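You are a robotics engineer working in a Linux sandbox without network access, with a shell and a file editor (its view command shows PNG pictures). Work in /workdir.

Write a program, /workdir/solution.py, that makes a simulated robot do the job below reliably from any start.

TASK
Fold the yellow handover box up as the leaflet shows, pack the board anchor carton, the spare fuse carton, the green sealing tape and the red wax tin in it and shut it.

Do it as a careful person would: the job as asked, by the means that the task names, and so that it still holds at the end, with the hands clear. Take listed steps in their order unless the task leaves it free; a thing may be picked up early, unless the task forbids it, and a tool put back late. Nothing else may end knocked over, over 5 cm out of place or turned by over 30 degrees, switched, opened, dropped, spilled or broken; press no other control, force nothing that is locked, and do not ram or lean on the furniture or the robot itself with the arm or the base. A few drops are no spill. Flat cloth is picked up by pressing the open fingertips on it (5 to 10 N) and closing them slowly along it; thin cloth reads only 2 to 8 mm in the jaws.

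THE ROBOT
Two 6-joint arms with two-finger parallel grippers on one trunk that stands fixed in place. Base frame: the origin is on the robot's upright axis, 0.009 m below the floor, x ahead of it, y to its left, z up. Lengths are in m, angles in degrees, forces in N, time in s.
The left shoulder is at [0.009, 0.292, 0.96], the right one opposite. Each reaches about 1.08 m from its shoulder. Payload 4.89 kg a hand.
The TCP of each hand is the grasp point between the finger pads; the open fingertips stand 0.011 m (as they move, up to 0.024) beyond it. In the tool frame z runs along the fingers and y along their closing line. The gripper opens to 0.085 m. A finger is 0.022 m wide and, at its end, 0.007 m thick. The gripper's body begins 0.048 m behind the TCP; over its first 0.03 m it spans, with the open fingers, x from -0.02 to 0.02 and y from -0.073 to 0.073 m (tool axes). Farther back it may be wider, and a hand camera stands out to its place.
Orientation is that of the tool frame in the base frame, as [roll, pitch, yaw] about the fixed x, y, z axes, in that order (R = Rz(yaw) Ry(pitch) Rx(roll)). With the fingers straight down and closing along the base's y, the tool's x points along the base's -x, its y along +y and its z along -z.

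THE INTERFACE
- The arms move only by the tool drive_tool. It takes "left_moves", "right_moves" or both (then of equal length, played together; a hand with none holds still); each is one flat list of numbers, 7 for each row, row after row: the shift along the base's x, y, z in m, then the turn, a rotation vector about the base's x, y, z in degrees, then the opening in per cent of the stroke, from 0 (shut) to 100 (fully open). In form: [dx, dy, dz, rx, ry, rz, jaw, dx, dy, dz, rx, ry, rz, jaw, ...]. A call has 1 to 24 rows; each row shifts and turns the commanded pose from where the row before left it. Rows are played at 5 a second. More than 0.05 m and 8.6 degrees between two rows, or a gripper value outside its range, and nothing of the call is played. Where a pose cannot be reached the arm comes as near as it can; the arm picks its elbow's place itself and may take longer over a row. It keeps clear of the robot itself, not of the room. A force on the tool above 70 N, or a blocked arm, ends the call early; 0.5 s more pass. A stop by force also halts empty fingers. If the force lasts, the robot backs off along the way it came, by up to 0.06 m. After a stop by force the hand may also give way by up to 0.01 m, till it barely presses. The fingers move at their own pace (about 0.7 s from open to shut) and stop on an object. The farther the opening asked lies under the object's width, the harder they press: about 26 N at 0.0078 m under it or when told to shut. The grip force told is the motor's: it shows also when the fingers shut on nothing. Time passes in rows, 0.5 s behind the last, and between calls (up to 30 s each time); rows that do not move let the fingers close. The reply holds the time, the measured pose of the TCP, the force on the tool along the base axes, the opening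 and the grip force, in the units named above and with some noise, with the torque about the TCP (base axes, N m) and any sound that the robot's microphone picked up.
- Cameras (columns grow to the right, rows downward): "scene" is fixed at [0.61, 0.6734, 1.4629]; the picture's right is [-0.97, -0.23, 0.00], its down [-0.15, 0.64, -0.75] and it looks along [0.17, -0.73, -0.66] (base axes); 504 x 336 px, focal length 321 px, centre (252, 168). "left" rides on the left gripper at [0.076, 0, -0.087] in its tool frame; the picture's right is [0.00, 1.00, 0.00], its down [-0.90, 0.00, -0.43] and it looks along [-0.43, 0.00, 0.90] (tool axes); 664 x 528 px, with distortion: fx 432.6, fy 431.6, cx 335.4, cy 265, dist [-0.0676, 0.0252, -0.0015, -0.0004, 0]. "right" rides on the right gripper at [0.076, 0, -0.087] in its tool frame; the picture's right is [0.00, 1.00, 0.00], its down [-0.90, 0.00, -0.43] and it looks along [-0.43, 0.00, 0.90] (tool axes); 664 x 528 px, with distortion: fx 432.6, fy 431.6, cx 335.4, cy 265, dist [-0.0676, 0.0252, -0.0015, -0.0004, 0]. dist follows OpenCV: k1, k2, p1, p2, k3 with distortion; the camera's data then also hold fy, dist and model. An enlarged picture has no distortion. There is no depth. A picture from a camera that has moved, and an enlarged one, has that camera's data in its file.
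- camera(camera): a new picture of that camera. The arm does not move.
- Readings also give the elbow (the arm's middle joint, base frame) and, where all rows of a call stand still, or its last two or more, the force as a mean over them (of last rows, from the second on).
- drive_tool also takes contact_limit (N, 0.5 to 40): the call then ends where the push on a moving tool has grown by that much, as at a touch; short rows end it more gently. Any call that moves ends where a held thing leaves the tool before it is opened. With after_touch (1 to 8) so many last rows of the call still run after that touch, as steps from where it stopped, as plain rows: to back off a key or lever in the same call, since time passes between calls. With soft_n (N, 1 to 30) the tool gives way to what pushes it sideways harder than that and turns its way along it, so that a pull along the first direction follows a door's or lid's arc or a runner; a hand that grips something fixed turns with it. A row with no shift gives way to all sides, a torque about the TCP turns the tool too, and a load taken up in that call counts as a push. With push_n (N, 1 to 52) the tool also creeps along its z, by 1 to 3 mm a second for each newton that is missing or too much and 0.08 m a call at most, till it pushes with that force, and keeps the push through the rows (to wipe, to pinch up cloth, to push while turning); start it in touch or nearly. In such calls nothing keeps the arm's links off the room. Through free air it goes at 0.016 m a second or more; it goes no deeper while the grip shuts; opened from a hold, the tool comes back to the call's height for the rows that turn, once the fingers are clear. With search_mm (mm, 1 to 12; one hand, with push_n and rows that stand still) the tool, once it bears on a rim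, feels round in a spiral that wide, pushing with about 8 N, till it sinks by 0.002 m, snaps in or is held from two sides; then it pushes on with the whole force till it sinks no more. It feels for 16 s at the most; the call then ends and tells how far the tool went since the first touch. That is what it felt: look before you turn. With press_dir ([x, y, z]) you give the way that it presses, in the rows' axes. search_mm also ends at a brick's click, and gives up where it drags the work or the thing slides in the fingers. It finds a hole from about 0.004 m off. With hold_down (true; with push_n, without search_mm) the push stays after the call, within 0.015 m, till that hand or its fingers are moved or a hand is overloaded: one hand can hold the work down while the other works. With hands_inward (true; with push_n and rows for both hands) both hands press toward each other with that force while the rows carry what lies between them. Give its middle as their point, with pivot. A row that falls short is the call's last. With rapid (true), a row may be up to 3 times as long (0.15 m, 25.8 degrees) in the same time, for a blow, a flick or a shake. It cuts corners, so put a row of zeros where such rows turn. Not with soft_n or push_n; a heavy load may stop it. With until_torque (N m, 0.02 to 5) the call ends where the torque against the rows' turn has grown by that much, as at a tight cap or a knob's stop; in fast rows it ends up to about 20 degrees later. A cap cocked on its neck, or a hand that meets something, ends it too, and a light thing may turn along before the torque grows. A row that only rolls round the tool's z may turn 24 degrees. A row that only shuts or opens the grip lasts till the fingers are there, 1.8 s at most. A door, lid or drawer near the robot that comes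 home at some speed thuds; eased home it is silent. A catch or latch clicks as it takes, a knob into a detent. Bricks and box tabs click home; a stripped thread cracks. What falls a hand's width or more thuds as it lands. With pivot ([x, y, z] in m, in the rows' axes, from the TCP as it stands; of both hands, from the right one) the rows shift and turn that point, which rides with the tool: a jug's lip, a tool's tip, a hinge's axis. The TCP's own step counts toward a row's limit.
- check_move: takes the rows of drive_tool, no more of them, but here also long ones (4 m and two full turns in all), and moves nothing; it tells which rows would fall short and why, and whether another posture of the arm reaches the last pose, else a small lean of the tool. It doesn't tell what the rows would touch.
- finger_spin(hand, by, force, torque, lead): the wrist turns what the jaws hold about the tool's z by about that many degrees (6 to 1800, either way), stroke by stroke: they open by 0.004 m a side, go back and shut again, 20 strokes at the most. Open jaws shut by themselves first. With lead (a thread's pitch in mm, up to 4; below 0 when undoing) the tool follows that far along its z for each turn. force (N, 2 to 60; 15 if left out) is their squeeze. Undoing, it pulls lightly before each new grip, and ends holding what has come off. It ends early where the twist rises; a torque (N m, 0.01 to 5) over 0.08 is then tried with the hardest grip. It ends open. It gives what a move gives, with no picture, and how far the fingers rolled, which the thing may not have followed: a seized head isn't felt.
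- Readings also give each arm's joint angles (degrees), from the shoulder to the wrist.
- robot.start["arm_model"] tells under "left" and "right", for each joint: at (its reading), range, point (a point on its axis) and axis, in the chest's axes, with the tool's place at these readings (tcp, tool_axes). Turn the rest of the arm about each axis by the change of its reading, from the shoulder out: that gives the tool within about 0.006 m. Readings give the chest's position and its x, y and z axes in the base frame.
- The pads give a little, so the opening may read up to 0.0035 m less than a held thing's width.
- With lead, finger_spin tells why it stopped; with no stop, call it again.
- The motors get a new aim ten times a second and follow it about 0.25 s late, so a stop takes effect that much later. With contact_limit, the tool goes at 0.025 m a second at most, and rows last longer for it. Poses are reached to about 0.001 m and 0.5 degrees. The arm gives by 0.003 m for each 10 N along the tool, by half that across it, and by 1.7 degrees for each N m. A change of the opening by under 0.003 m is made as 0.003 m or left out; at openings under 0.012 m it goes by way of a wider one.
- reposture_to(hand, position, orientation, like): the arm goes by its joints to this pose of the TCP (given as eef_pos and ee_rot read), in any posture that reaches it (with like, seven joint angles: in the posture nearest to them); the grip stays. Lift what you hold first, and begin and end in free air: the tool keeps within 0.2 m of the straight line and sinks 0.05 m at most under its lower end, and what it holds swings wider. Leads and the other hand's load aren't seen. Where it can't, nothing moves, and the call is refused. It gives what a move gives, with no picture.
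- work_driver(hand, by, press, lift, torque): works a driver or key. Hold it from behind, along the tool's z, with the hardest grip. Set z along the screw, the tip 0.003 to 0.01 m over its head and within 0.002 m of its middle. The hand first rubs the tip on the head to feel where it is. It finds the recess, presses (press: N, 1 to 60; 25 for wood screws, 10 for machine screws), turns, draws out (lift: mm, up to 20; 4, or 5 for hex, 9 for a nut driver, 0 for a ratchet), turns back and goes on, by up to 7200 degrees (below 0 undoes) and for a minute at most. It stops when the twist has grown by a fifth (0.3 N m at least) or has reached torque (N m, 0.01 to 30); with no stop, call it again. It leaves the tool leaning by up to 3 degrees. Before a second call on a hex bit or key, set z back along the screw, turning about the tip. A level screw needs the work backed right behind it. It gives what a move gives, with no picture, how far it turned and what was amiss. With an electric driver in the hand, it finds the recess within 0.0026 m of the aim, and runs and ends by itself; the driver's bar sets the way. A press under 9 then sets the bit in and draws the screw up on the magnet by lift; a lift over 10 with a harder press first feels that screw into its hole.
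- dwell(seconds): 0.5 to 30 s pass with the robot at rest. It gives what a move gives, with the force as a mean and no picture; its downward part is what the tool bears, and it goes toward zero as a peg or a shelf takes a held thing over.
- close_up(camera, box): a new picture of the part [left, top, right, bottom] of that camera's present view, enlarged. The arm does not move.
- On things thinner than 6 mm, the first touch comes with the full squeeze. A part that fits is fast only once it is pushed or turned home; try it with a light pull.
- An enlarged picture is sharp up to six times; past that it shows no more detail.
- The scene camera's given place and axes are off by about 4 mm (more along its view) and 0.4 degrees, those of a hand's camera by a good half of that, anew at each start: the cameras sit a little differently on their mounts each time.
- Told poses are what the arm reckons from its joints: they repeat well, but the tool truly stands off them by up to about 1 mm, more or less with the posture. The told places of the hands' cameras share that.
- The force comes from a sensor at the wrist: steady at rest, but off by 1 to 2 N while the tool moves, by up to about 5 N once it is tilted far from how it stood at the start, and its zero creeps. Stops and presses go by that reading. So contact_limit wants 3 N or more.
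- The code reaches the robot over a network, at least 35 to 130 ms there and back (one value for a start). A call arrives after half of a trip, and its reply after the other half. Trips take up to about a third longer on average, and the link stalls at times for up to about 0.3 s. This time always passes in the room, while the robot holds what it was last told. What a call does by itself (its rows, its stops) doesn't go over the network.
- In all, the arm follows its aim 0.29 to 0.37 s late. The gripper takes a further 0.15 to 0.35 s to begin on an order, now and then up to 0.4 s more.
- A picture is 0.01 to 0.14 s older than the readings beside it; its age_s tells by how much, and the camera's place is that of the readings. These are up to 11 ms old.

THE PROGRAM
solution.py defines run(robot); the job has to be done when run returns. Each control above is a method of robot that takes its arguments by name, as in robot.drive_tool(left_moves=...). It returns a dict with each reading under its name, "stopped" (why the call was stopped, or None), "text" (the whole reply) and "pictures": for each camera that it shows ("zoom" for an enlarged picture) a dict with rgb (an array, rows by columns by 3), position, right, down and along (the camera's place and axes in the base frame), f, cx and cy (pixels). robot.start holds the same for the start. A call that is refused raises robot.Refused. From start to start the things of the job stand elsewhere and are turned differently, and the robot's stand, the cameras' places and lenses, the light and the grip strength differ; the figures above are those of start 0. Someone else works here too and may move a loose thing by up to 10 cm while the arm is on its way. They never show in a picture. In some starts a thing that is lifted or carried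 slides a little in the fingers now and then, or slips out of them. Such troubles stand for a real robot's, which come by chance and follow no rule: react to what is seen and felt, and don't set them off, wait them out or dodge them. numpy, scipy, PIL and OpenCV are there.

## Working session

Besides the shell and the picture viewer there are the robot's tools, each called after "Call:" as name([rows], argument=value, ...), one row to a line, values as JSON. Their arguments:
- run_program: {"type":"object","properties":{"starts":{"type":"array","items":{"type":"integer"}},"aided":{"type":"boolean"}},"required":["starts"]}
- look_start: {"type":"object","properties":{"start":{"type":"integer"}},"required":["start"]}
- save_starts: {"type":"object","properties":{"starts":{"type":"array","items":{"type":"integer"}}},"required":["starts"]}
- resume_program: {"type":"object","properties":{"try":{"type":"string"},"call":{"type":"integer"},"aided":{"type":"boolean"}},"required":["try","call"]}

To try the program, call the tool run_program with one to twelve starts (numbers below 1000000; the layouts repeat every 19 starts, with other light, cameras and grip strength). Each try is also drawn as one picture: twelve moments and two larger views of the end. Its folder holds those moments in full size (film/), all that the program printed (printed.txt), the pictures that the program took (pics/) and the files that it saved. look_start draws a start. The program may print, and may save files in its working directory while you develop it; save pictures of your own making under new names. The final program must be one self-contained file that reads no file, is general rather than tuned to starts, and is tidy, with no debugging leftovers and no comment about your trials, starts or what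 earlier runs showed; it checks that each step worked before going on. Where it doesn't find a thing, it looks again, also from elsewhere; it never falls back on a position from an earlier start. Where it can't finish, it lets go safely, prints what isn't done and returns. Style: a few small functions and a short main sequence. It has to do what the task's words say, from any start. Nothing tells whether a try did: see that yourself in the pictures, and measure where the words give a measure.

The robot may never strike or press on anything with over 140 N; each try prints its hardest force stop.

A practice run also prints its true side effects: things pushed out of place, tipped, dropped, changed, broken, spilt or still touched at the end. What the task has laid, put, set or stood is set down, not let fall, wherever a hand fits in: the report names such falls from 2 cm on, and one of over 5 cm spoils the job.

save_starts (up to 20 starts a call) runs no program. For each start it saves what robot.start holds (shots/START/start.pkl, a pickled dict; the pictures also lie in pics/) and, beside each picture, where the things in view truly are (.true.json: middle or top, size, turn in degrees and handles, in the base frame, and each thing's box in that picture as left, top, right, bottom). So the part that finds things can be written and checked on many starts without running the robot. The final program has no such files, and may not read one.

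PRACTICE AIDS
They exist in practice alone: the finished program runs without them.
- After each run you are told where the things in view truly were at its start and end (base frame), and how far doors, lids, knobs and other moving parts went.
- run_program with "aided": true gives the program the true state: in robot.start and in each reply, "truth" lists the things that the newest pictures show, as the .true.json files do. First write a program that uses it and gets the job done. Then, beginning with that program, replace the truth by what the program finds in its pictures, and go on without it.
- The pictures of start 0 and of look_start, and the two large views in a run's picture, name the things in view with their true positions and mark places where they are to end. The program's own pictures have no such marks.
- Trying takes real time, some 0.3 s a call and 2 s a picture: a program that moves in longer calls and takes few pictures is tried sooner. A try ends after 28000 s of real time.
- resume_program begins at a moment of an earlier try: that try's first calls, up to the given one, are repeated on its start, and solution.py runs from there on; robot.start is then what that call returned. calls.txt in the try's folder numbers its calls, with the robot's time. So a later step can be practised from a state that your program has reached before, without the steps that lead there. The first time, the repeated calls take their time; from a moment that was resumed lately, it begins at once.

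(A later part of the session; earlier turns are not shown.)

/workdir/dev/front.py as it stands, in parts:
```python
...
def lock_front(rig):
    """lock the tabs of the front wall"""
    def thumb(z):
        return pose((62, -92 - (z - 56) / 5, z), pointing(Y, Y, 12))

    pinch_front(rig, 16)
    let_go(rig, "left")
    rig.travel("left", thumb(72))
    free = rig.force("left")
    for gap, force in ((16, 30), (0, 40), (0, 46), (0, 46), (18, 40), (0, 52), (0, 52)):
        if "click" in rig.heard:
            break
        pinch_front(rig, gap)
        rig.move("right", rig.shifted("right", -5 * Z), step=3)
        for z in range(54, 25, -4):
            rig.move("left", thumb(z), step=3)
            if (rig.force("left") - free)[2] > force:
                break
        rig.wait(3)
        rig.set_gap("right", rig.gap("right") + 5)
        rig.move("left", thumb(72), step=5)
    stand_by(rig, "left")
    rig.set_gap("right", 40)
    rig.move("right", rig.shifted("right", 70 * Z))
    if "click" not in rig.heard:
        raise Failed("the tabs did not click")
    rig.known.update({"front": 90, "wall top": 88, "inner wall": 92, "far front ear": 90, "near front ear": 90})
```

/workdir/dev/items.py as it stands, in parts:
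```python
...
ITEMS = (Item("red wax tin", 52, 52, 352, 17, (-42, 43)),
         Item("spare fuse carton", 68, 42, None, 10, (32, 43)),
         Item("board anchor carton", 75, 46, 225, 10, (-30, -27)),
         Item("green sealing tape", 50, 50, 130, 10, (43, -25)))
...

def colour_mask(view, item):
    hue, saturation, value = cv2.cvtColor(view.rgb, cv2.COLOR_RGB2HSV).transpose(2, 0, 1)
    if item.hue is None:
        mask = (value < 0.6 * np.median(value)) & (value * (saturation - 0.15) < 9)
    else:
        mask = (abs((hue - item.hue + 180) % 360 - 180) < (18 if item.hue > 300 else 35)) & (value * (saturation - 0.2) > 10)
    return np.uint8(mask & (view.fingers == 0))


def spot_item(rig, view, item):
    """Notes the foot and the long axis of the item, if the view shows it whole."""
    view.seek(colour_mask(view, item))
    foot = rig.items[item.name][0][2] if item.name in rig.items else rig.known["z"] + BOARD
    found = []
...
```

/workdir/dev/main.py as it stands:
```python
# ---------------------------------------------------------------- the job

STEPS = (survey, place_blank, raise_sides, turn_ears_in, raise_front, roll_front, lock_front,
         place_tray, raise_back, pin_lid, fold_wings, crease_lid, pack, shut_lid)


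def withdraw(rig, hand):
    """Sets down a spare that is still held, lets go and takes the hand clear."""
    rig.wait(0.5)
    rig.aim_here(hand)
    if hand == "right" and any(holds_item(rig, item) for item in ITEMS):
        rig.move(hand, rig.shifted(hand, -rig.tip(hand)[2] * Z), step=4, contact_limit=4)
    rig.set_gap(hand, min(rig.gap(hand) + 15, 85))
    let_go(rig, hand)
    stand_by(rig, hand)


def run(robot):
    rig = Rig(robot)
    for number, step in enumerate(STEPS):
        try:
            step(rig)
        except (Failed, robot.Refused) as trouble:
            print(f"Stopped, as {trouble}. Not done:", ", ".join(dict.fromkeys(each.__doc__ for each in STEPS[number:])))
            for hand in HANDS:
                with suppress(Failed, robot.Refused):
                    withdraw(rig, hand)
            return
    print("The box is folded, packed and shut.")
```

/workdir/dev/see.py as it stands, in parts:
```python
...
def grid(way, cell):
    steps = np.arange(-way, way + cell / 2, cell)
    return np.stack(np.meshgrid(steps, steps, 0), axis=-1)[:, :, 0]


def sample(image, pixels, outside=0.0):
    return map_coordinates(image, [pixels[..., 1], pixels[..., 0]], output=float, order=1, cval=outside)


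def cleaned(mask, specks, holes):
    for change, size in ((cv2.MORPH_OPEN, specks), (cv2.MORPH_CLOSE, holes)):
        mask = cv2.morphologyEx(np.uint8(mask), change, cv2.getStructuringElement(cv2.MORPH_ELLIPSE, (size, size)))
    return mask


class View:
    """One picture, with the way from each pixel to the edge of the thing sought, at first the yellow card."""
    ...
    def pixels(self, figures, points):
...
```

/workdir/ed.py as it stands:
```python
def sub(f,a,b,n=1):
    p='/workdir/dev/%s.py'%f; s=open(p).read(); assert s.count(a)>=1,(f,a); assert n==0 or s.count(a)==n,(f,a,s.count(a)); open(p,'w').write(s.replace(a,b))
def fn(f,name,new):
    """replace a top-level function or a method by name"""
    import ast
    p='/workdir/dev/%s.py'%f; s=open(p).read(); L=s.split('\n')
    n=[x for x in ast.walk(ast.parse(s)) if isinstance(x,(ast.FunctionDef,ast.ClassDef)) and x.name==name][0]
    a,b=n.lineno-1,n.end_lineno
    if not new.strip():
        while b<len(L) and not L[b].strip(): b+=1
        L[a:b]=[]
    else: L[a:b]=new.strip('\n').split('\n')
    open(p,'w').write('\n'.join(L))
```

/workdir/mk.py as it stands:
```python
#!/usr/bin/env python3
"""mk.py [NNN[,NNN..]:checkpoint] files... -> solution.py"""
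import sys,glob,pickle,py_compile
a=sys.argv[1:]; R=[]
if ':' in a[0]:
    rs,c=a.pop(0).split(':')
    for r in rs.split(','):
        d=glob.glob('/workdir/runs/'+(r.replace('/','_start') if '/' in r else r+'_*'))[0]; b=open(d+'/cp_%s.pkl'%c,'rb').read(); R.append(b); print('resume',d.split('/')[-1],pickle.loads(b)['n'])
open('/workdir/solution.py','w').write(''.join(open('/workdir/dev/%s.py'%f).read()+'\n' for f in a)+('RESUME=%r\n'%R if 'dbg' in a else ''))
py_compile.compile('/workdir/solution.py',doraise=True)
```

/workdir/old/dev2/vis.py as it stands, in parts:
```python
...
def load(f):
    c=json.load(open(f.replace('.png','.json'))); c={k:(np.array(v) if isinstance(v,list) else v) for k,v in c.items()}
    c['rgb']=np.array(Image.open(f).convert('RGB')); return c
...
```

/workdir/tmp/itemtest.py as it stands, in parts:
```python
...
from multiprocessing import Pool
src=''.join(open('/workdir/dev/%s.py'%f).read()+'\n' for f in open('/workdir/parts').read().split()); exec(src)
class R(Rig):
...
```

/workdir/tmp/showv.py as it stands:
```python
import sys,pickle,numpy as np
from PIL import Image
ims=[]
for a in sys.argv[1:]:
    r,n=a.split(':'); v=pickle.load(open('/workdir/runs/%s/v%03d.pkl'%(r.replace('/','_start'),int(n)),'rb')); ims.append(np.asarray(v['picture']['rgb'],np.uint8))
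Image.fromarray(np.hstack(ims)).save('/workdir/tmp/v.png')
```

```bash
cd /workdir && cat > tmp/e3.py <<'EOF'
import sys; sys.path.insert(0,'/workdir')
from ed import *
fn('see','patches','''
def outlines_in(mask):
    return cv2.findContours(mask, cv2.RETR_EXTERNAL, cv2.CHAIN_APPROX_SIMPLE)[0]


def patches(view, figures, middle, way, cell):
    """The outlines of what is sought in a view, laid on the level plane through middle; the largest first."""
    flat = cleaned(sample(view.mask, view.pixels(figures, middle + grid(way, cell))) > 0.5, 1, 5)
    cv2.drawContours(flat, outlines_in(flat), -1, 1, cv2.FILLED)
    outlines = [np.float32(outline[:, 0] * cell - way + middle[:2]) for outline in outlines_in(cleaned(flat, 4, 17))]
    return sorted(outlines, key=cv2.contourArea, reverse=True)
''')
EOF
python3 tmp/e3.py; sed -i 's/cleaned(flat, 4, 17)/cleaned(flat, 5, 17)/' dev/see.py; python3 tmp/itemtest.py 046 047 | cut -c1-260;  python3 tmp/showv.py 046/0:750 047/6:575
```

```text
red wax tin out whole 17 missed [] 0 err max 1.6 bad []
red wax tin box whole 56 missed ['047_start10/v663', '047_start10/v700', '047_start10/v708', '047_start10/v716', '047_start10/v752', '047_start10/v760', '047_start10/v795', '047_start11/v615'] 22 err max 4.4 bad []
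spare fuse carton out whole 38 missed [] 0 err max 4.5 bad [('047_start11/v339', 11), ('047_start6/v319', 19), ('047_start6/v337', 13), ('047_start9/v336', 12), ('047_start9/v354', 14), ('047_start9/v404', 15)]
spare fuse carton box whole 27 missed ['047_start10/v700', '047_start3/v706', '047_start3/v714'] 3 err max 4.3 bad [('047_start6/v575', 15), ('047_start8/v629', 98)]
board anchor carton out whole 38 missed [] 0 err max 3.7 bad [('046_start0/v649', 28), ('047_start11/v014', 24), ('047_start6/v319', 25), ('047_start6/v337', 21), ('047_start6/v386', 24), ('047_start6/v485', 23)]
board anchor carton box whole 42 missed ['047_start10/v700', '047_start10/v708', '047_start10/v716', '047_start10/v752', '047_start10/v760', '047_start10/v795', '047_start11/v651', '047_start11/v659'] 19 err max 7.8 bad [('047_start3/v640', 9)]
green sealing tape out whole 62 missed ['046_start0/v649', '047_start9/v552', '047_start9/v561'] 3 err max 7.9 bad []
green sealing tape box whole 12 missed ['046_start0/v750', '047_start8/v665'] 2 err max 4.7 bad []
```

View /workdir/tmp/v.png

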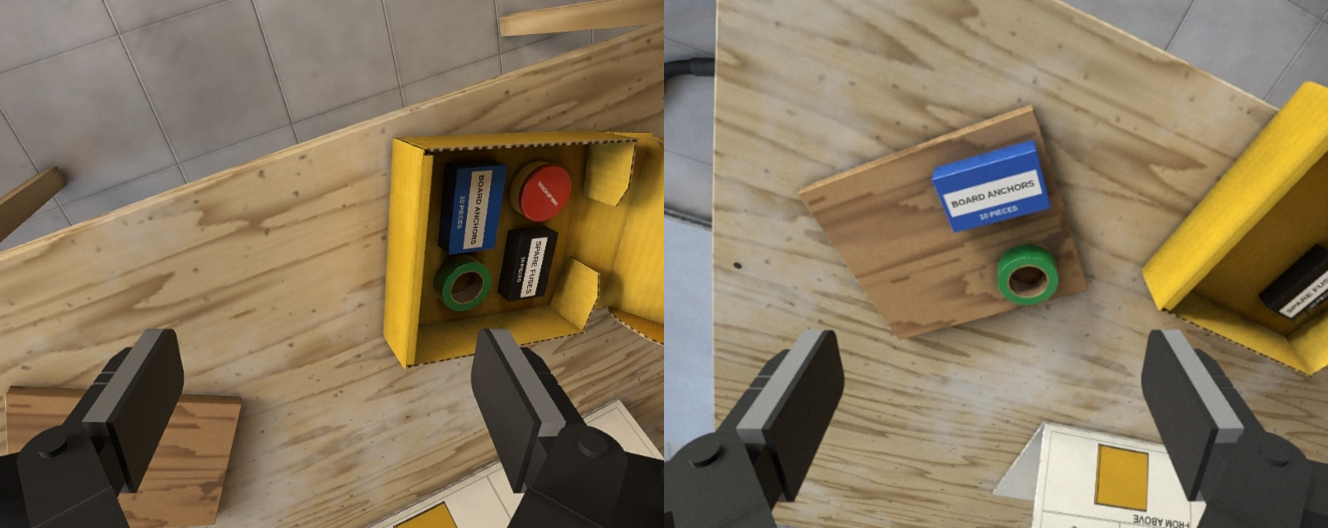

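```bash
cd /workdir && cat > tmp/mask.py <<'EOF'
import sys,pickle
from PIL import Image
exec(''.join(open('/workdir/dev/%s.py'%f).read()+'\n' for f in open('/workdir/parts').read().split()))
ims=[]
for a in sys.argv[1:]:
    r,n=a.split(':'); v=pickle.load(open('/workdir/runs/%s/v%03d.pkl'%(r.replace('/','_start'),int(n)),'rb')); view=View('right',v['picture'])
    im=np.asarray(v['picture']['rgb'],np.uint8)//2
    for it,c in zip(ITEMS,[(255,0,0),(255,255,255),(0,128,255),(0,255,0)]): im[colour_mask(view,it)>0]=c
    ims.append(im)
Image.fromarray(np.hstack(ims)).save('/workdir/tmp/v.png')
EOF
python3 tmp/mask.py 046/0:750 047/9:552
```

```text
(no output)
```

View /workdir/tmp/v.png

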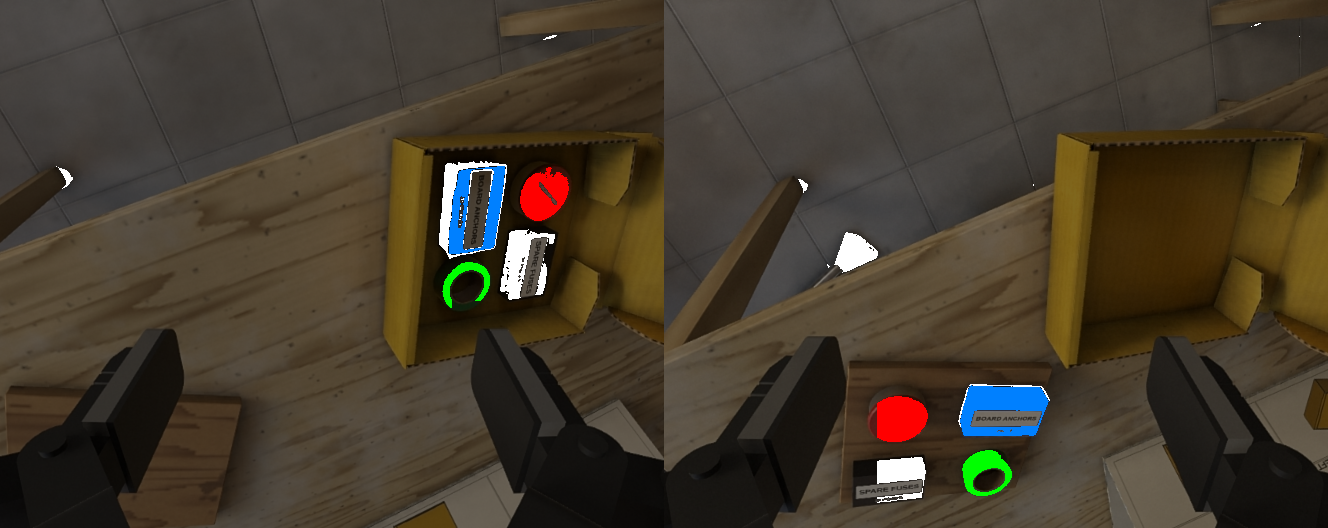

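```bash
cd /workdir && cat > tmp/e4.py <<'EOF'
import sys; sys.path.insert(0,'/workdir')
from ed import *
fn('items','colour_mask','''
def colour_mask(view, item):
    def tinted(tint):
        return (abs((hue - tint + 180) % 360 - 180) < (18 if tint > 300 else 35)) & (value * (saturation - 0.2) > 10)

    hue, saturation, value = cv2.cvtColor(view.rgb, cv2.COLOR_RGB2HSV).transpose(2, 0, 1)
    if item.hue is None:
        others = cleaned(sum(tinted(each.hue) for each in ITEMS if each.hue), 5, 1)
        mask = (value < 0.6 * np.median(value)) & (value * (saturation - 0.15) < 9) & (cv2.dilate(others, np.ones((9, 9))) == 0)
    else:
        mask = tinted(item.hue)
    return np.uint8(mask & (view.fingers == 0))
''')
sub('front','((16, 30), (0, 40), (0, 46), (0, 46), (18, 40), (0, 52), (0, 52))','((0, 40), (16, 30), (0, 46), (0, 46), (18, 40), (0, 52), (0, 52))')
EOF
python3 tmp/e4.py; python3 tmp/itemtest.py 046 047 | grep fuse | cut -c1-260; ./mk.py $(cat parts) dbg y2
```

```text
spare fuse carton out whole 38 missed [] 0 err max 4.5 bad [('047_start11/v339', 11), ('047_start6/v319', 19), ('047_start6/v337', 13), ('047_start9/v336', 12), ('047_start9/v354', 14), ('047_start9/v404', 15)]
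spare fuse carton box whole 27 missed ['047_start10/v700', '047_start3/v706', '047_start3/v714'] 3 err max 4.3 bad [('047_start6/v575', 15)]
```

Call:
run_program(starts=[1,2,4,5,7,12,13,14,15,16,17,18], aided=true)

```text
start 1: the program ran to its end; ended at 1307 s after 689 calls; force stops 0; side effects: none; picture: runs/049_start1/film.png
truly, at the start (base frame, m): yellow handover box middle [0.822, 0.123, 0.743], turned -19.0 degrees; board anchor carton middle [0.85, -0.219, 0.764], turned 39.0 degrees; yellow handover box inside top [0.823, 0.125, 0.744], turned -19.0 degrees; spare fuse carton middle [0.833, -0.349, 0.763], turned 45.0 degrees; green sealing tape middle [0.907, -0.283, 0.763], turned 42.0 degrees; red wax tin middle [0.776, -0.285, 0.763], turned 42.0 degrees; yellow handover box left front ear middle [0.671, 0.046, 0.743], turned to -0.0 degrees (shut 90.0, open 0.0); yellow handover box left side middle [0.71, 0.162, 0.743], turned to 0.0 degrees (shut 90.0, open 0.0); yellow handover box left back ear middle [0.75, 0.278, 0.743], turned to 0.0 degrees (shut 90.0, open 0.0); yellow handover box front wall middle [0.782, 0.007, 0.743], turned to -0.0 degrees (shut 90.0, open 0.0); yellow handover box wall top middle [0.773, -0.022, 0.743], turned to -0.0 degrees (shut 90.0, open 0.0); yellow handover box inner wall middle [0.763, -0.049, 0.743], turned to -0.0 degrees (shut 90.0, open 0.0); spares board middle [0.841, -0.284, 0.747], turned 42.0 degrees; yellow handover box back wall middle [0.862, 0.24, 0.743], turned to -0.0 degrees (shut 90.0, open 0.0)
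truly, at the end (base frame, m): yellow handover box middle [0.71, 0.07, 0.743], turned -25.0 degrees; yellow handover box wall top middle [0.672, -0.015, 0.795], turned to 93.2 degrees (shut 90.0, open 0.0); yellow handover box front wall middle [0.67, -0.018, 0.769], turned to 89.5 degrees (shut 90.0, open 0.0); yellow handover box inner wall middle [0.673, -0.012, 0.769], turned to 87.2 degrees (shut 90.0, open 0.0); yellow handover box lid flap middle [0.675, -0.008, 0.767], turned to 84.1 degrees (shut 90.0, open 0.0); yellow handover box lid middle [0.713, 0.076, 0.792], turned to 94.2 degrees (shut 90.0, open 0.0); yellow handover box left side middle [0.627, 0.108, 0.769], turned to 89.6 degrees (shut 90.0, open 0.0); yellow handover box left lid wing middle [0.635, 0.109, 0.771], turned to 96.6 degrees (shut 90.0, open 0.0); yellow handover box right lid wing middle [0.789, 0.039, 0.771], turned to 95.9 degrees (shut 90.0, open 0.0); yellow handover box right side middle [0.794, 0.032, 0.769], turned to 89.6 degrees (shut 90.0, open 0.0); yellow handover box left back ear middle [0.693, 0.181, 0.769], turned to 89.5 degrees (shut 90.0, open 0.0); yellow handover box back wall middle [0.751, 0.159, 0.769], turned to 87.8 degrees (shut 90.0, open 0.0); spares board middle [0.841, -0.284, 0.747], turned 42.0 degrees
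truly, parts that move: yellow handover box left front ear turns from 90 (shut) to 0 (open) degrees: -0 at the start, -75.3 to 139.7 on the way, 89.6 at the end; yellow handover box left side turns from 90 (shut) to 0 (open) degrees: 0 at the start, 0 to 160 on the way, 89.6 at the end; yellow handover box left back ear turns from 90 (shut) to 0 (open) degrees: 0 at the start, -75.2 to 140.2 on the way, 89.5 at the end; yellow handover box front wall turns from 90 (shut) to 0 (open) degrees: -0 at the start, -0 to 91.1 on the way, 89.5 at the end; yellow handover box wall top turns from 90 (shut) to 0 (open) degrees: -0 at the start, -0 to 97.3 on the way, 93.2 at the end; yellow handover box inner wall turns from 90 (shut) to 0 (open) degrees: -0 at the start, -1 to 109.1 on the way, 87.2 at the end; yellow handover box back wall turns from 90 (shut) to 0 (open) degrees: -0 at the start, -0 to 89.4 on the way, 87.8 at the end; yellow handover box left lid wing turns from 90 (shut) to 0 (open) degrees: 0 at the start, 0 to 167.4 on the way, 96.6 at the end
DONE

start 2: the program ran to its end; ended at 1327 s after 700 calls; force stops 0; side effects: none; picture: runs/049_start2/film.png
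truly, at the start (base frame, m): yellow handover box middle [0.821, 0.29, 0.738], turned 2.0 degrees; board anchor carton middle [0.907, -0.171, 0.759], turned -165.0 degrees; yellow handover box inside top [0.821, 0.292, 0.739], turned 2.0 degrees; spare fuse carton middle [0.975, -0.058, 0.758], turned -159.0 degrees; green sealing tape middle [0.88, -0.089, 0.758], turned -162.0 degrees; red wax tin middle [1.002, -0.14, 0.758], turned -162.0 degrees; yellow handover box left back ear middle [0.698, 0.407, 0.738], turned to 0.0 degrees (shut 90.0, open 0.0); yellow handover box left side middle [0.703, 0.285, 0.738], turned to 0.0 degrees (shut 90.0, open 0.0); yellow handover box left lid wing middle [0.703, 0.53, 0.738], turned to 0.0 degrees (shut 90.0, open 0.0); yellow handover box left front ear middle [0.708, 0.162, 0.738], turned to -0.0 degrees (shut 90.0, open 0.0); yellow handover box back wall middle [0.816, 0.413, 0.738], turned to -0.0 degrees (shut 90.0, open 0.0); yellow handover box lid middle [0.811, 0.531, 0.738], turned to 0.0 degrees (shut 90.0, open 0.0); yellow handover box front wall middle [0.826, 0.167, 0.738], turned to -0.0 degrees (shut 90.0, open 0.0); yellow handover box wall top middle [0.828, 0.137, 0.738], turned to -0.0 degrees (shut 90.0, open 0.0)
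truly, at the end (base frame, m): yellow handover box middle [0.689, 0.162, 0.738], turned -5.0 degrees; yellow handover box wall top middle [0.681, 0.069, 0.791], turned to 93.9 degrees (shut 90.0, open 0.0); yellow handover box front wall middle [0.68, 0.065, 0.765], turned to 89.5 degrees (shut 90.0, open 0.0); yellow handover box inner wall middle [0.681, 0.072, 0.764], turned to 86.6 degrees (shut 90.0, open 0.0); yellow handover box lid flap middle [0.681, 0.076, 0.762], turned to 84.1 degrees (shut 90.0, open 0.0); yellow handover box lid middle [0.689, 0.169, 0.788], turned to 94.3 degrees (shut 90.0, open 0.0); yellow handover box left side middle [0.597, 0.17, 0.765], turned to 89.7 degrees (shut 90.0, open 0.0); yellow handover box left lid wing middle [0.604, 0.173, 0.767], turned to 95.5 degrees (shut 90.0, open 0.0); yellow handover box right lid wing middle [0.774, 0.159, 0.767], turned to 94.5 degrees (shut 90.0, open 0.0); yellow handover box right side middle [0.78, 0.154, 0.765], turned to 89.7 degrees (shut 90.0, open 0.0); yellow handover box left back ear middle [0.635, 0.26, 0.765], turned to 89.5 degrees (shut 90.0, open 0.0); yellow handover box back wall middle [0.697, 0.259, 0.765], turned to 87.8 degrees (shut 90.0, open 0.0); spares board middle [0.941, -0.115, 0.742], turned -162.0 degrees
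truly, parts that move: yellow handover box left back ear turns from 90 (shut) to 0 (open) degrees: 0 at the start, -76.8 to 139.7 on the way, 89.5 at the end; yellow handover box left side turns from 90 (shut) to 0 (open) degrees: 0 at the start, 0 to 160.5 on the way, 89.7 at the end; yellow handover box left lid wing turns from 90 (shut) to 0 (open) degrees: 0 at the start, 0 to 165.2 on the way, 95.5 at the end; yellow handover box left front ear turns from 90 (shut) to 0 (open) degrees: -0 at the start, -76.9 to 140.3 on the way, 89.6 at the end; yellow handover box back wall turns from 90 (shut) to 0 (open) degrees: -0 at the start, -0.4 to 90.5 on the way, 87.8 at the end; yellow handover box lid turns from 90 (shut) to 0 (open) degrees: 0 at the start, 0 to 94.3 on the way, 94.3 at the end; yellow handover box front wall turns from 90 (shut) to 0 (open) degrees: -0 at the start, -1.3 to 91.1 on the way, 89.5 at the end; yellow handover box wall top turns from 90 (shut) to 0 (open) degrees: -0 at the start, -0.2 to 97.4 on the way, 93.9 at the end
DONE

start 4: the program ran to its end; ended at 1333 s after 735 calls; force stops 0; side effects: none; picture: runs/049_start4/film.png
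truly, at the start (base frame, m): yellow handover box middle [0.793, 0.205, 0.751], turned 9.0 degrees; board anchor carton middle [0.752, -0.081, 0.772], turned 92.0 degrees; yellow handover box inside top [0.793, 0.207, 0.752], turned 9.0 degrees; spare fuse carton middle [0.847, -0.173, 0.771], turned 98.0 degrees; green sealing tape middle [0.838, -0.074, 0.771], turned 95.0 degrees; red wax tin middle [0.761, -0.181, 0.771], turned 95.0 degrees; spares board middle [0.8, -0.127, 0.755], turned 95.0 degrees; yellow handover box left side middle [0.676, 0.187, 0.751], turned to 0.0 degrees (shut 90.0, open 0.0); yellow handover box left back ear middle [0.657, 0.308, 0.751], turned to 0.0 degrees (shut 90.0, open 0.0); yellow handover box left front ear middle [0.695, 0.066, 0.751], turned to -0.0 degrees (shut 90.0, open 0.0); yellow handover box left lid wing middle [0.648, 0.43, 0.751], turned to 0.0 degrees (shut 90.0, open 0.0); yellow handover box back wall middle [0.774, 0.327, 0.751], turned to -0.0 degrees (shut 90.0, open 0.0); yellow handover box inner wall middle [0.821, 0.025, 0.751], turned to -0.0 degrees (shut 90.0, open 0.0); yellow handover box front wall middle [0.812, 0.083, 0.751], turned to -0.0 degrees (shut 90.0, open 0.0); yellow handover box wall top middle [0.817, 0.054, 0.751], turned to -0.0 degrees (shut 90.0, open 0.0)
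truly, at the end (base frame, m): yellow handover box middle [0.707, 0.163, 0.751], turned 4.0 degrees; yellow handover box wall top middle [0.713, 0.07, 0.804], turned to 93.2 degrees (shut 90.0, open 0.0); yellow handover box front wall middle [0.713, 0.066, 0.777], turned to 89.5 degrees (shut 90.0, open 0.0); yellow handover box inner wall middle [0.713, 0.073, 0.777], turned to 87.3 degrees (shut 90.0, open 0.0); yellow handover box lid flap middle [0.713, 0.077, 0.776], turned to 84.2 degrees (shut 90.0, open 0.0); spares board middle [0.8, -0.127, 0.755], turned 95.0 degrees; yellow handover box lid middle [0.707, 0.17, 0.801], turned to 94.2 degrees (shut 90.0, open 0.0); yellow handover box left side middle [0.616, 0.157, 0.777], turned to 89.6 degrees (shut 90.0, open 0.0); yellow handover box left lid wing middle [0.622, 0.162, 0.78], turned to 95.6 degrees (shut 90.0, open 0.0); yellow handover box right lid wing middle [0.792, 0.173, 0.78], turned to 94.2 degrees (shut 90.0, open 0.0); yellow handover box right side middle [0.799, 0.169, 0.777], turned to 89.6 degrees (shut 90.0, open 0.0); yellow handover box left back ear middle [0.639, 0.252, 0.777], turned to 89.5 degrees (shut 90.0, open 0.0); yellow handover box back wall middle [0.701, 0.26, 0.777], turned to 87.8 degrees (shut 90.0, open 0.0)
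truly, parts that move: yellow handover box left side turns from 90 (shut) to 0 (open) degrees: 0 at the start, 0 to 160.5 on the way, 89.6 at the end; yellow handover box left back ear turns from 90 (shut) to 0 (open) degrees: 0 at the start, -76.6 to 139.7 on the way, 89.5 at the end; yellow handover box left front ear turns from 90 (shut) to 0 (open) degrees: -0 at the start, -76.7 to 140.7 on the way, 89.6 at the end; yellow handover box left lid wing turns from 90 (shut) to 0 (open) degrees: 0 at the start, -0.1 to 166.4 on the way, 95.6 at the end; yellow handover box back wall turns from 90 (shut) to 0 (open) degrees: -0 at the start, -0.1 to 90 on the way, 87.8 at the end; yellow handover box inner wall turns from 90 (shut) to 0 (open) degrees: -0 at the start, -5.3 to 109.2 on the way, 87.3 at the end; yellow handover box front wall turns from 90 (shut) to 0 (open) degrees: -0 at the start, -0.1 to 90.5 on the way, 89.5 at the end; yellow handover box wall top turns from 90 (shut) to 0 (open) degrees: -0 at the start, -0.2 to 98.1 on the way, 93.2 at the end
DONE

start 5: the program ran to its end; ended at 1296 s after 680 calls; force stops 0; side effects: none; picture: runs/049_start5/film.png
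truly, at the start (base frame, m): yellow handover box middle [0.765, 0.382, 0.755], turned 29.0 degrees; board anchor carton middle [0.862, -0.098, 0.776], turned 8.0 degrees; yellow handover box inside top [0.764, 0.384, 0.757], turned 29.0 degrees; spare fuse carton middle [0.78, -0.201, 0.776], turned 14.0 degrees; green sealing tape middle [0.878, -0.183, 0.775], turned 11.0 degrees; red wax tin middle [0.764, -0.116, 0.776], turned 11.0 degrees; yellow handover box left side middle [0.662, 0.325, 0.755], turned to 0.0 degrees (shut 90.0, open 0.0); yellow handover box left front ear middle [0.722, 0.218, 0.755], turned to -0.0 degrees (shut 90.0, open 0.0); yellow handover box left back ear middle [0.603, 0.432, 0.755], turned to 0.0 degrees (shut 90.0, open 0.0); yellow handover box front wall middle [0.825, 0.275, 0.755], turned to -0.0 degrees (shut 90.0, open 0.0); yellow handover box wall top middle [0.84, 0.248, 0.755], turned to -0.0 degrees (shut 90.0, open 0.0); yellow handover box back wall middle [0.705, 0.49, 0.755], turned to -0.0 degrees (shut 90.0, open 0.0); yellow handover box inner wall middle [0.854, 0.223, 0.755], turned to 0.0 degrees (shut 90.0, open 0.0); spares board middle [0.821, -0.15, 0.76], turned 11.0 degrees; yellow handover box left lid wing middle [0.552, 0.544, 0.755], turned to 0.0 degrees (shut 90.0, open 0.0); yellow handover box right side middle [0.869, 0.44, 0.755], turned to 0.0 degrees (shut 90.0, open 0.0)
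truly, at the end (base frame, m): yellow handover box middle [0.717, 0.17, 0.755], turned 22.0 degrees; yellow handover box wall top middle [0.752, 0.083, 0.808], turned to 92.9 degrees (shut 90.0, open 0.0); yellow handover box front wall middle [0.753, 0.08, 0.782], turned to 89.5 degrees (shut 90.0, open 0.0); yellow handover box inner wall middle [0.751, 0.086, 0.782], turned to 87.5 degrees (shut 90.0, open 0.0); yellow handover box lid flap middle [0.749, 0.09, 0.78], turned to 84.9 degrees (shut 90.0, open 0.0); spares board middle [0.821, -0.15, 0.76], turned 11.0 degrees; yellow handover box lid middle [0.714, 0.176, 0.805], turned to 93.6 degrees (shut 90.0, open 0.0); yellow handover box left side middle [0.632, 0.135, 0.782], turned to 89.6 degrees (shut 90.0, open 0.0); yellow handover box left lid wing middle [0.637, 0.141, 0.784], turned to 97.9 degrees (shut 90.0, open 0.0); yellow handover box right lid wing middle [0.793, 0.205, 0.784], turned to 98.4 degrees (shut 90.0, open 0.0); yellow handover box right side middle [0.802, 0.204, 0.782], turned to 89.6 degrees (shut 90.0, open 0.0); yellow handover box left back ear middle [0.624, 0.233, 0.782], turned to 89.5 degrees (shut 90.0, open 0.0); yellow handover box back wall middle [0.68, 0.26, 0.782], turned to 88.5 degrees (shut 90.0, open 0.0)
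truly, parts that move: yellow handover box left side turns from 90 (shut) to 0 (open) degrees: 0 at the start, 0 to 160.5 on the way, 89.6 at the end; yellow handover box left front ear turns from 90 (shut) to 0 (open) degrees: -0 at the start, -76.9 to 139.9 on the way, 89.6 at the end; yellow handover box left back ear turns from 90 (shut) to 0 (open) degrees: 0 at the start, -76.9 to 140 on the way, 89.5 at the end; yellow handover box front wall turns from 90 (shut) to 0 (open) degrees: -0 at the start, -0.1 to 90.9 on the way, 89.5 at the end; yellow handover box wall top turns from 90 (shut) to 0 (open) degrees: -0 at the start, -0.2 to 94 on the way, 92.9 at the end; yellow handover box back wall turns from 90 (shut) to 0 (open) degrees: -0 at the start, -1 to 90 on the way, 88.5 at the end; yellow handover box inner wall turns from 90 (shut) to 0 (open) degrees: 0 at the start, -1.4 to 121.8 on the way, 87.5 at the end; yellow handover box left lid wing turns from 90 (shut) to 0 (open) degrees: 0 at the start, -0.5 to 169.3 on the way, 97.9 at the end
DONE

start 7: the program ran to its end; ended at 1163 s after 647 calls; force stops 0; side effects: none; picture: runs/049_start7/film.png
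truly, at the start (base frame, m): yellow handover box middle [0.736, 0.188, 0.739], turned 10.0 degrees; board anchor carton middle [0.86, -0.182, 0.76], turned -172.0 degrees; yellow handover box inside top [0.735, 0.189, 0.741], turned 10.0 degrees; spare fuse carton middle [0.942, -0.078, 0.76], turned -166.0 degrees; green sealing tape middle [0.844, -0.097, 0.759], turned -169.0 degrees; red wax tin middle [0.958, -0.163, 0.76], turned -169.0 degrees; yellow handover box lid middle [0.695, 0.426, 0.739], turned to 0.0 degrees (shut 90.0, open 0.0); yellow handover box back wall middle [0.715, 0.309, 0.739], turned to -0.0 degrees (shut 90.0, open 0.0); yellow handover box left lid wing middle [0.588, 0.411, 0.739], turned to 0.0 degrees (shut 90.0, open 0.0); yellow handover box left back ear middle [0.599, 0.289, 0.739], turned to 0.0 degrees (shut 90.0, open 0.0); yellow handover box right lid wing middle [0.801, 0.447, 0.739], turned to 0.0 degrees (shut 90.0, open 0.0); yellow handover box lid flap middle [0.676, 0.537, 0.739], turned to 0.0 degrees (shut 90.0, open 0.0); yellow handover box right back ear middle [0.831, 0.328, 0.739], turned to 0.0 degrees (shut 90.0, open 0.0); yellow handover box left front ear middle [0.64, 0.047, 0.739], turned to -0.0 degrees (shut 90.0, open 0.0); yellow handover box left side middle [0.619, 0.168, 0.739], turned to 0.0 degrees (shut 90.0, open 0.0); yellow handover box inner wall middle [0.766, 0.008, 0.739], turned to -0.0 degrees (shut 90.0, open 0.0)
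truly, at the end (base frame, m): yellow handover box middle [0.708, 0.171, 0.739], turned 7.0 degrees; yellow handover box wall top middle [0.719, 0.079, 0.792], turned to 93.7 degrees (shut 90.0, open 0.0); yellow handover box front wall middle [0.72, 0.075, 0.766], turned to 89.5 degrees (shut 90.0, open 0.0); yellow handover box inner wall middle [0.719, 0.082, 0.766], turned to 86.8 degrees (shut 90.0, open 0.0); yellow handover box lid flap middle [0.718, 0.086, 0.764], turned to 84.1 degrees (shut 90.0, open 0.0); yellow handover box lid middle [0.707, 0.178, 0.789], turned to 94.3 degrees (shut 90.0, open 0.0); yellow handover box left side middle [0.617, 0.16, 0.766], turned to 89.7 degrees (shut 90.0, open 0.0); yellow handover box left lid wing middle [0.624, 0.165, 0.768], turned to 97.4 degrees (shut 90.0, open 0.0); yellow handover box right lid wing middle [0.792, 0.186, 0.768], turned to 95.2 degrees (shut 90.0, open 0.0); yellow handover box right side middle [0.799, 0.183, 0.766], turned to 89.7 degrees (shut 90.0, open 0.0); yellow handover box left back ear middle [0.634, 0.256, 0.766], turned to 89.5 degrees (shut 90.0, open 0.0); spares board middle [0.901, -0.13, 0.744], turned -169.0 degrees; yellow handover box back wall middle [0.696, 0.268, 0.766], turned to 87.8 degrees (shut 90.0, open 0.0)
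truly, parts that move: yellow handover box lid turns from 90 (shut) to 0 (open) degrees: 0 at the start, 0 to 94.3 on the way, 94.3 at the end; yellow handover box back wall turns from 90 (shut) to 0 (open) degrees: -0 at the start, -1 to 90.5 on the way, 87.8 at the end; yellow handover box left lid wing turns from 90 (shut) to 0 (open) degrees: 0 at the start, 0 to 168.9 on the way, 97.4 at the end; yellow handover box left back ear turns from 90 (shut) to 0 (open) degrees: 0 at the start, -77.7 to 139.5 on the way, 89.5 at the end; yellow handover box right lid wing turns from 90 (shut) to 0 (open) degrees: 0 at the start, 0 to 165.9 on the way, 95.2 at the end; yellow handover box lid flap turns from 90 (shut) to 0 (open) degrees: 0 at the start, -1.8 to 109.8 on the way, 84.1 at the end; yellow handover box right back ear turns from 90 (shut) to 0 (open) degrees: 0 at the start, -72.3 to 140.3 on the way, 89.6 at the end; yellow handover box left front ear turns from 90 (shut) to 0 (open) degrees: -0 at the start, -77.7 to 140.4 on the way, 89.6 at the end
DONE

start 12: the program ran to its end; ended at 908 s after 495 calls; force stops 0; side effects: none; picture: runs/049_start12/film.png
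truly, at the start (base frame, m): yellow handover box middle [0.778, 0.253, 0.75], turned 24.0 degrees; board anchor carton middle [0.797, -0.259, 0.771], turned -129.0 degrees; yellow handover box inside top [0.777, 0.255, 0.751], turned 24.0 degrees; spare fuse carton middle [0.787, -0.127, 0.77], turned -123.0 degrees; green sealing tape middle [0.728, -0.208, 0.77], turned -126.0 degrees; red wax tin middle [0.856, -0.178, 0.77], turned -126.0 degrees; yellow handover box left side middle [0.67, 0.205, 0.75], turned to 0.0 degrees (shut 90.0, open 0.0); yellow handover box left back ear middle [0.62, 0.317, 0.75], turned to 0.0 degrees (shut 90.0, open 0.0); yellow handover box back wall middle [0.727, 0.366, 0.75], turned to -0.0 degrees (shut 90.0, open 0.0); spares board middle [0.792, -0.193, 0.754], turned -126.0 degrees; yellow handover box left front ear middle [0.72, 0.093, 0.75], turned to -0.0 degrees (shut 90.0, open 0.0); yellow handover box left lid wing middle [0.579, 0.432, 0.75], turned to 0.0 degrees (shut 90.0, open 0.0); yellow handover box front wall middle [0.828, 0.141, 0.75], turned to -0.0 degrees (shut 90.0, open 0.0); yellow handover box lid middle [0.679, 0.473, 0.75], turned to -0.0 degrees (shut 90.0, open 0.0); yellow handover box right side middle [0.885, 0.302, 0.75], turned to -0.0 degrees (shut 90.0, open 0.0); yellow handover box right back ear middle [0.835, 0.414, 0.75], turned to 0.0 degrees (shut 90.0, open 0.0)
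truly, at the end (base frame, m): yellow handover box middle [0.779, 0.103, 0.75], turned 20.0 degrees; board anchor carton middle [0.797, -0.259, 0.771], turned -129.0 degrees; yellow handover box inside top [0.778, 0.105, 0.751], turned 20.0 degrees; spare fuse carton middle [0.787, -0.127, 0.77], turned -123.0 degrees; green sealing tape middle [0.728, -0.208, 0.77], turned -126.0 degrees; red wax tin middle [0.856, -0.178, 0.77], turned -126.0 degrees; yellow handover box wall top middle [0.811, 0.016, 0.803], turned to 82.7 degrees (shut 90.0, open 0.0); yellow handover box left front ear middle [0.752, -0.006, 0.777], turned to 89.9 degrees (shut 90.0, open 0.0); spares board middle [0.792, -0.193, 0.754], turned -126.0 degrees; yellow handover box front wall middle [0.812, 0.013, 0.776], turned to 89.5 degrees (shut 90.0, open 0.0); yellow handover box inner wall middle [0.81, 0.019, 0.777], turned to 96.4 degrees (shut 90.0, open 0.0); yellow handover box left lid wing middle [0.625, 0.273, 0.828], turned to 97.1 degrees (shut 90.0, open 0.0); yellow handover box lid flap middle [0.675, 0.382, 0.886], turned to 45.7 degrees (shut 90.0, open 0.0); yellow handover box left side middle [0.692, 0.071, 0.776], turned to 88.7 degrees (shut 90.0, open 0.0); yellow handover box lid middle [0.701, 0.312, 0.809], turned to 32.7 degrees (shut 90.0, open 0.0); yellow handover box right side middle [0.865, 0.135, 0.776], turned to 88.7 degrees (shut 90.0, open 0.0)
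truly, parts that move: yellow handover box left side turns from 90 (shut) to 0 (open) degrees: 0 at the start, 0 to 160.7 on the way, 88.7 at the end; yellow handover box left back ear turns from 90 (shut) to 0 (open) degrees: 0 at the start, -77.2 to 140.2 on the way, 81 at the end; yellow handover box back wall turns from 90 (shut) to 0 (open) degrees: -0 at the start, -1.3 to 90.5 on the way, 4.5 at the end; yellow handover box left front ear turns from 90 (shut) to 0 (open) degrees: -0 at the start, -77.3 to 140 on the way, 89.9 at the end; yellow handover box left lid wing turns from 90 (shut) to 0 (open) degrees: 0 at the start, -0.1 to 167.1 on the way, 97.1 at the end; yellow handover box front wall turns from 90 (shut) to 0 (open) degrees: -0 at the start, -0.1 to 90.7 on the way, 89.5 at the end; yellow handover box lid turns from 90 (shut) to 0 (open) degrees: -0 at the start, -0 to 79.1 on the way, 32.7 at the end; yellow handover box right side turns from 90 (shut) to 0 (open) degrees: -0 at the start, -0 to 159.6 on the way, 88.7 at the end
FAILED crease_lid Failed('the back stands at 2 degrees')

start 13: the program ran to its end; ended at 1129 s after 622 calls; force stops 0; side effects: none; picture: runs/049_start13/film.png
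truly, at the start (base frame, m): yellow handover box middle [0.797, 0.029, 0.741], turned 1.0 degrees; board anchor carton middle [0.869, -0.442, 0.762], turned -104.0 degrees; yellow handover box inside top [0.797, 0.031, 0.743], turned 1.0 degrees; spare fuse carton middle [0.805, -0.327, 0.762], turned -98.0 degrees; green sealing tape middle [0.785, -0.425, 0.761], turned -101.0 degrees; red wax tin middle [0.889, -0.344, 0.762], turned -101.0 degrees; yellow handover box left side middle [0.679, 0.027, 0.741], turned to 0.0 degrees (shut 90.0, open 0.0); yellow handover box left back ear middle [0.677, 0.149, 0.741], turned to 0.0 degrees (shut 90.0, open 0.0); spares board middle [0.837, -0.384, 0.746], turned -101.0 degrees; yellow handover box left front ear middle [0.681, -0.096, 0.741], turned to -0.0 degrees (shut 90.0, open 0.0); yellow handover box left lid wing middle [0.685, 0.272, 0.741], turned to 0.0 degrees (shut 90.0, open 0.0); yellow handover box back wall middle [0.795, 0.152, 0.741], turned to -0.0 degrees (shut 90.0, open 0.0); yellow handover box inner wall middle [0.8, -0.154, 0.741], turned to 0.0 degrees (shut 90.0, open 0.0); yellow handover box front wall middle [0.799, -0.094, 0.741], turned to -0.0 degrees (shut 90.0, open 0.0); yellow handover box wall top middle [0.799, -0.124, 0.741], turned to -0.0 degrees (shut 90.0, open 0.0); yellow handover box lid middle [0.793, 0.27, 0.741], turned to 0.0 degrees (shut 90.0, open 0.0)
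truly, at the end (base frame, m): yellow handover box middle [0.749, 0.036, 0.741], turned -3.0 degrees; yellow handover box wall top middle [0.745, -0.057, 0.794], turned to 93.7 degrees (shut 90.0, open 0.0); yellow handover box front wall middle [0.745, -0.06, 0.768], turned to 89.5 degrees (shut 90.0, open 0.0); yellow handover box inner wall middle [0.745, -0.054, 0.768], turned to 86.7 degrees (shut 90.0, open 0.0); yellow handover box lid flap middle [0.745, -0.049, 0.766], turned to 84.1 degrees (shut 90.0, open 0.0); yellow handover box lid middle [0.75, 0.043, 0.791], turned to 94.2 degrees (shut 90.0, open 0.0); yellow handover box left side middle [0.658, 0.041, 0.768], turned to 89.7 degrees (shut 90.0, open 0.0); yellow handover box left lid wing middle [0.665, 0.045, 0.77], turned to 96.1 degrees (shut 90.0, open 0.0); yellow handover box right lid wing middle [0.834, 0.036, 0.77], turned to 96.0 degrees (shut 90.0, open 0.0); yellow handover box right side middle [0.841, 0.032, 0.768], turned to 89.7 degrees (shut 90.0, open 0.0); yellow handover box left back ear middle [0.692, 0.133, 0.768], turned to 89.5 degrees (shut 90.0, open 0.0); spares board middle [0.837, -0.384, 0.746], turned -101.0 degrees; yellow handover box back wall middle [0.754, 0.134, 0.768], turned to 87.8 degrees (shut 90.0, open 0.0)
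truly, parts that move: yellow handover box left side turns from 90 (shut) to 0 (open) degrees: 0 at the start, 0 to 160.5 on the way, 89.7 at the end; yellow handover box left back ear turns from 90 (shut) to 0 (open) degrees: 0 at the start, -76.9 to 140.4 on the way, 89.5 at the end; yellow handover box left front ear turns from 90 (shut) to 0 (open) degrees: -0 at the start, -76.9 to 140 on the way, 89.6 at the end; yellow handover box left lid wing turns from 90 (shut) to 0 (open) degrees: 0 at the start, -2.9 to 166.6 on the way, 96.1 at the end; yellow handover box back wall turns from 90 (shut) to 0 (open) degrees: -0 at the start, -0 to 89.8 on the way, 87.8 at the end; yellow handover box inner wall turns from 90 (shut) to 0 (open) degrees: 0 at the start, -6.6 to 108.9 on the way, 86.7 at the end; yellow handover box front wall turns from 90 (shut) to 0 (open) degrees: -0 at the start, -0 to 90.5 on the way, 89.5 at the end; yellow handover box wall top turns from 90 (shut) to 0 (open) degrees: -0 at the start, -0 to 98.1 on the way, 93.7 at the end
DONE

start 14: the program ran to its end; ended at 1046 s after 548 calls; force stops 0; side effects: spares is still touched; spares flap is still touched; picture: runs/049_start14/film.png
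truly, at the start (base frame, m): yellow handover box middle [0.825, -0.033, 0.746], turned 5.0 degrees; board anchor carton middle [0.886, -0.405, 0.767], turned -62.0 degrees; yellow handover box inside top [0.825, -0.031, 0.747], turned 5.0 degrees; spare fuse carton middle [0.761, -0.363, 0.766], turned -56.0 degrees; green sealing tape middle [0.812, -0.449, 0.766], turned -59.0 degrees; red wax tin middle [0.835, -0.319, 0.766], turned -59.0 degrees; yellow handover box left back ear middle [0.698, 0.08, 0.746], turned to 0.0 degrees (shut 90.0, open 0.0); yellow handover box left side middle [0.707, -0.042, 0.746], turned to 0.0 degrees (shut 90.0, open 0.0); yellow handover box left lid wing middle [0.698, 0.203, 0.746], turned to 0.0 degrees (shut 90.0, open 0.0); yellow handover box back wall middle [0.815, 0.09, 0.746], turned to -0.0 degrees (shut 90.0, open 0.0); yellow handover box left front ear middle [0.717, -0.164, 0.746], turned to -0.0 degrees (shut 90.0, open 0.0); spares board middle [0.824, -0.384, 0.75], turned -59.0 degrees; yellow handover box lid middle [0.806, 0.208, 0.746], turned to 0.0 degrees (shut 90.0, open 0.0); yellow handover box front wall middle [0.835, -0.155, 0.746], turned to -0.0 degrees (shut 90.0, open 0.0)
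truly, at the end (base frame, m): yellow handover box middle [0.733, -0.004, 0.746], turned 0.0 degrees; board anchor carton middle [0.886, -0.405, 0.767], turned -62.0 degrees; yellow handover box inside top [0.733, -0.003, 0.747], turned 0.0 degrees; spare fuse carton middle [0.761, -0.363, 0.766], turned -56.0 degrees; green sealing tape middle [0.812, -0.449, 0.766], turned -59.0 degrees; red wax tin middle [0.835, -0.319, 0.766], turned -59.0 degrees; yellow handover box lid flap middle [0.733, 0.053, 0.989], turned to 32.5 degrees (shut 90.0, open 0.0); yellow handover box inner wall middle [0.732, -0.094, 0.774], turned to 97.0 degrees (shut 90.0, open 0.0); yellow handover box front wall middle [0.732, -0.101, 0.773], turned to 89.5 degrees (shut 90.0, open 0.0); yellow handover box wall top middle [0.732, -0.098, 0.8], turned to 82.2 degrees (shut 90.0, open 0.0); yellow handover box right front ear middle [0.795, -0.098, 0.773], turned to 89.9 degrees (shut 90.0, open 0.0); yellow handover box right side middle [0.825, -0.005, 0.773], turned to 88.7 degrees (shut 90.0, open 0.0); yellow handover box left side middle [0.641, -0.004, 0.773], turned to 88.7 degrees (shut 90.0, open 0.0); yellow handover box lid middle [0.733, 0.09, 0.885], turned to 34.4 degrees (shut 90.0, open 0.0); yellow handover box right back ear middle [0.796, 0.09, 0.773], turned to 87.9 degrees (shut 90.0, open 0.0); yellow handover box back wall middle [0.733, 0.102, 0.771], turned to 68.9 degrees (shut 90.0, open 0.0)
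truly, parts that move: yellow handover box left back ear turns from 90 (shut) to 0 (open) degrees: 0 at the start, -76 to 139.8 on the way, 80.5 at the end; yellow handover box left side turns from 90 (shut) to 0 (open) degrees: 0 at the start, 0 to 160.3 on the way, 88.7 at the end; yellow handover box left lid wing turns from 90 (shut) to 0 (open) degrees: 0 at the start, -0.1 to 167.6 on the way, 97.5 at the end; yellow handover box back wall turns from 90 (shut) to 0 (open) degrees: -0 at the start, -0 to 89.5 on the way, 68.9 at the end; yellow handover box left front ear turns from 90 (shut) to 0 (open) degrees: -0 at the start, -76.1 to 139.6 on the way, 89.9 at the end; yellow handover box lid turns from 90 (shut) to 0 (open) degrees: 0 at the start, 0 to 81.2 on the way, 34.4 at the end; yellow handover box front wall turns from 90 (shut) to 0 (open) degrees: -0 at the start, -0 to 91.1 on the way, 89.5 at the end; yellow handover box lid flap turns from 90 (shut) to 0 (open) degrees: 0 at the start, -1.9 to 93.9 on the way, 32.5 at the end
FAILED crease_lid Failed('the left hand does not reach')

start 15: the program ran to its end; ended at 1216 s after 697 calls; force stops 0; side effects: none; picture: runs/049_start15/film.png
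truly, at the start (base frame, m): yellow handover box middle [0.78, 0.358, 0.752], turned 8.0 degrees; board anchor carton middle [0.92, -0.052, 0.773], turned 2.0 degrees; yellow handover box inside top [0.779, 0.36, 0.753], turned 8.0 degrees; spare fuse carton middle [0.828, -0.146, 0.772], turned 8.0 degrees; green sealing tape middle [0.927, -0.138, 0.772], turned 5.0 degrees; red wax tin middle [0.821, -0.06, 0.772], turned 5.0 degrees; yellow handover box left side middle [0.663, 0.342, 0.752], turned to 0.0 degrees (shut 90.0, open 0.0); yellow handover box left front ear middle [0.68, 0.22, 0.752], turned to -0.0 degrees (shut 90.0, open 0.0); yellow handover box left back ear middle [0.645, 0.463, 0.752], turned to 0.0 degrees (shut 90.0, open 0.0); yellow handover box front wall middle [0.797, 0.236, 0.752], turned to -0.0 degrees (shut 90.0, open 0.0); yellow handover box back wall middle [0.762, 0.48, 0.752], turned to -0.0 degrees (shut 90.0, open 0.0); yellow handover box wall top middle [0.801, 0.207, 0.752], turned to -0.0 degrees (shut 90.0, open 0.0); yellow handover box inner wall middle [0.805, 0.178, 0.752], turned to -0.0 degrees (shut 90.0, open 0.0); yellow handover box right side middle [0.897, 0.375, 0.752], turned to 0.0 degrees (shut 90.0, open 0.0); yellow handover box left lid wing middle [0.638, 0.585, 0.752], turned to 0.0 degrees (shut 90.0, open 0.0); yellow handover box right front ear middle [0.914, 0.254, 0.752], turned to -0.0 degrees (shut 90.0, open 0.0)
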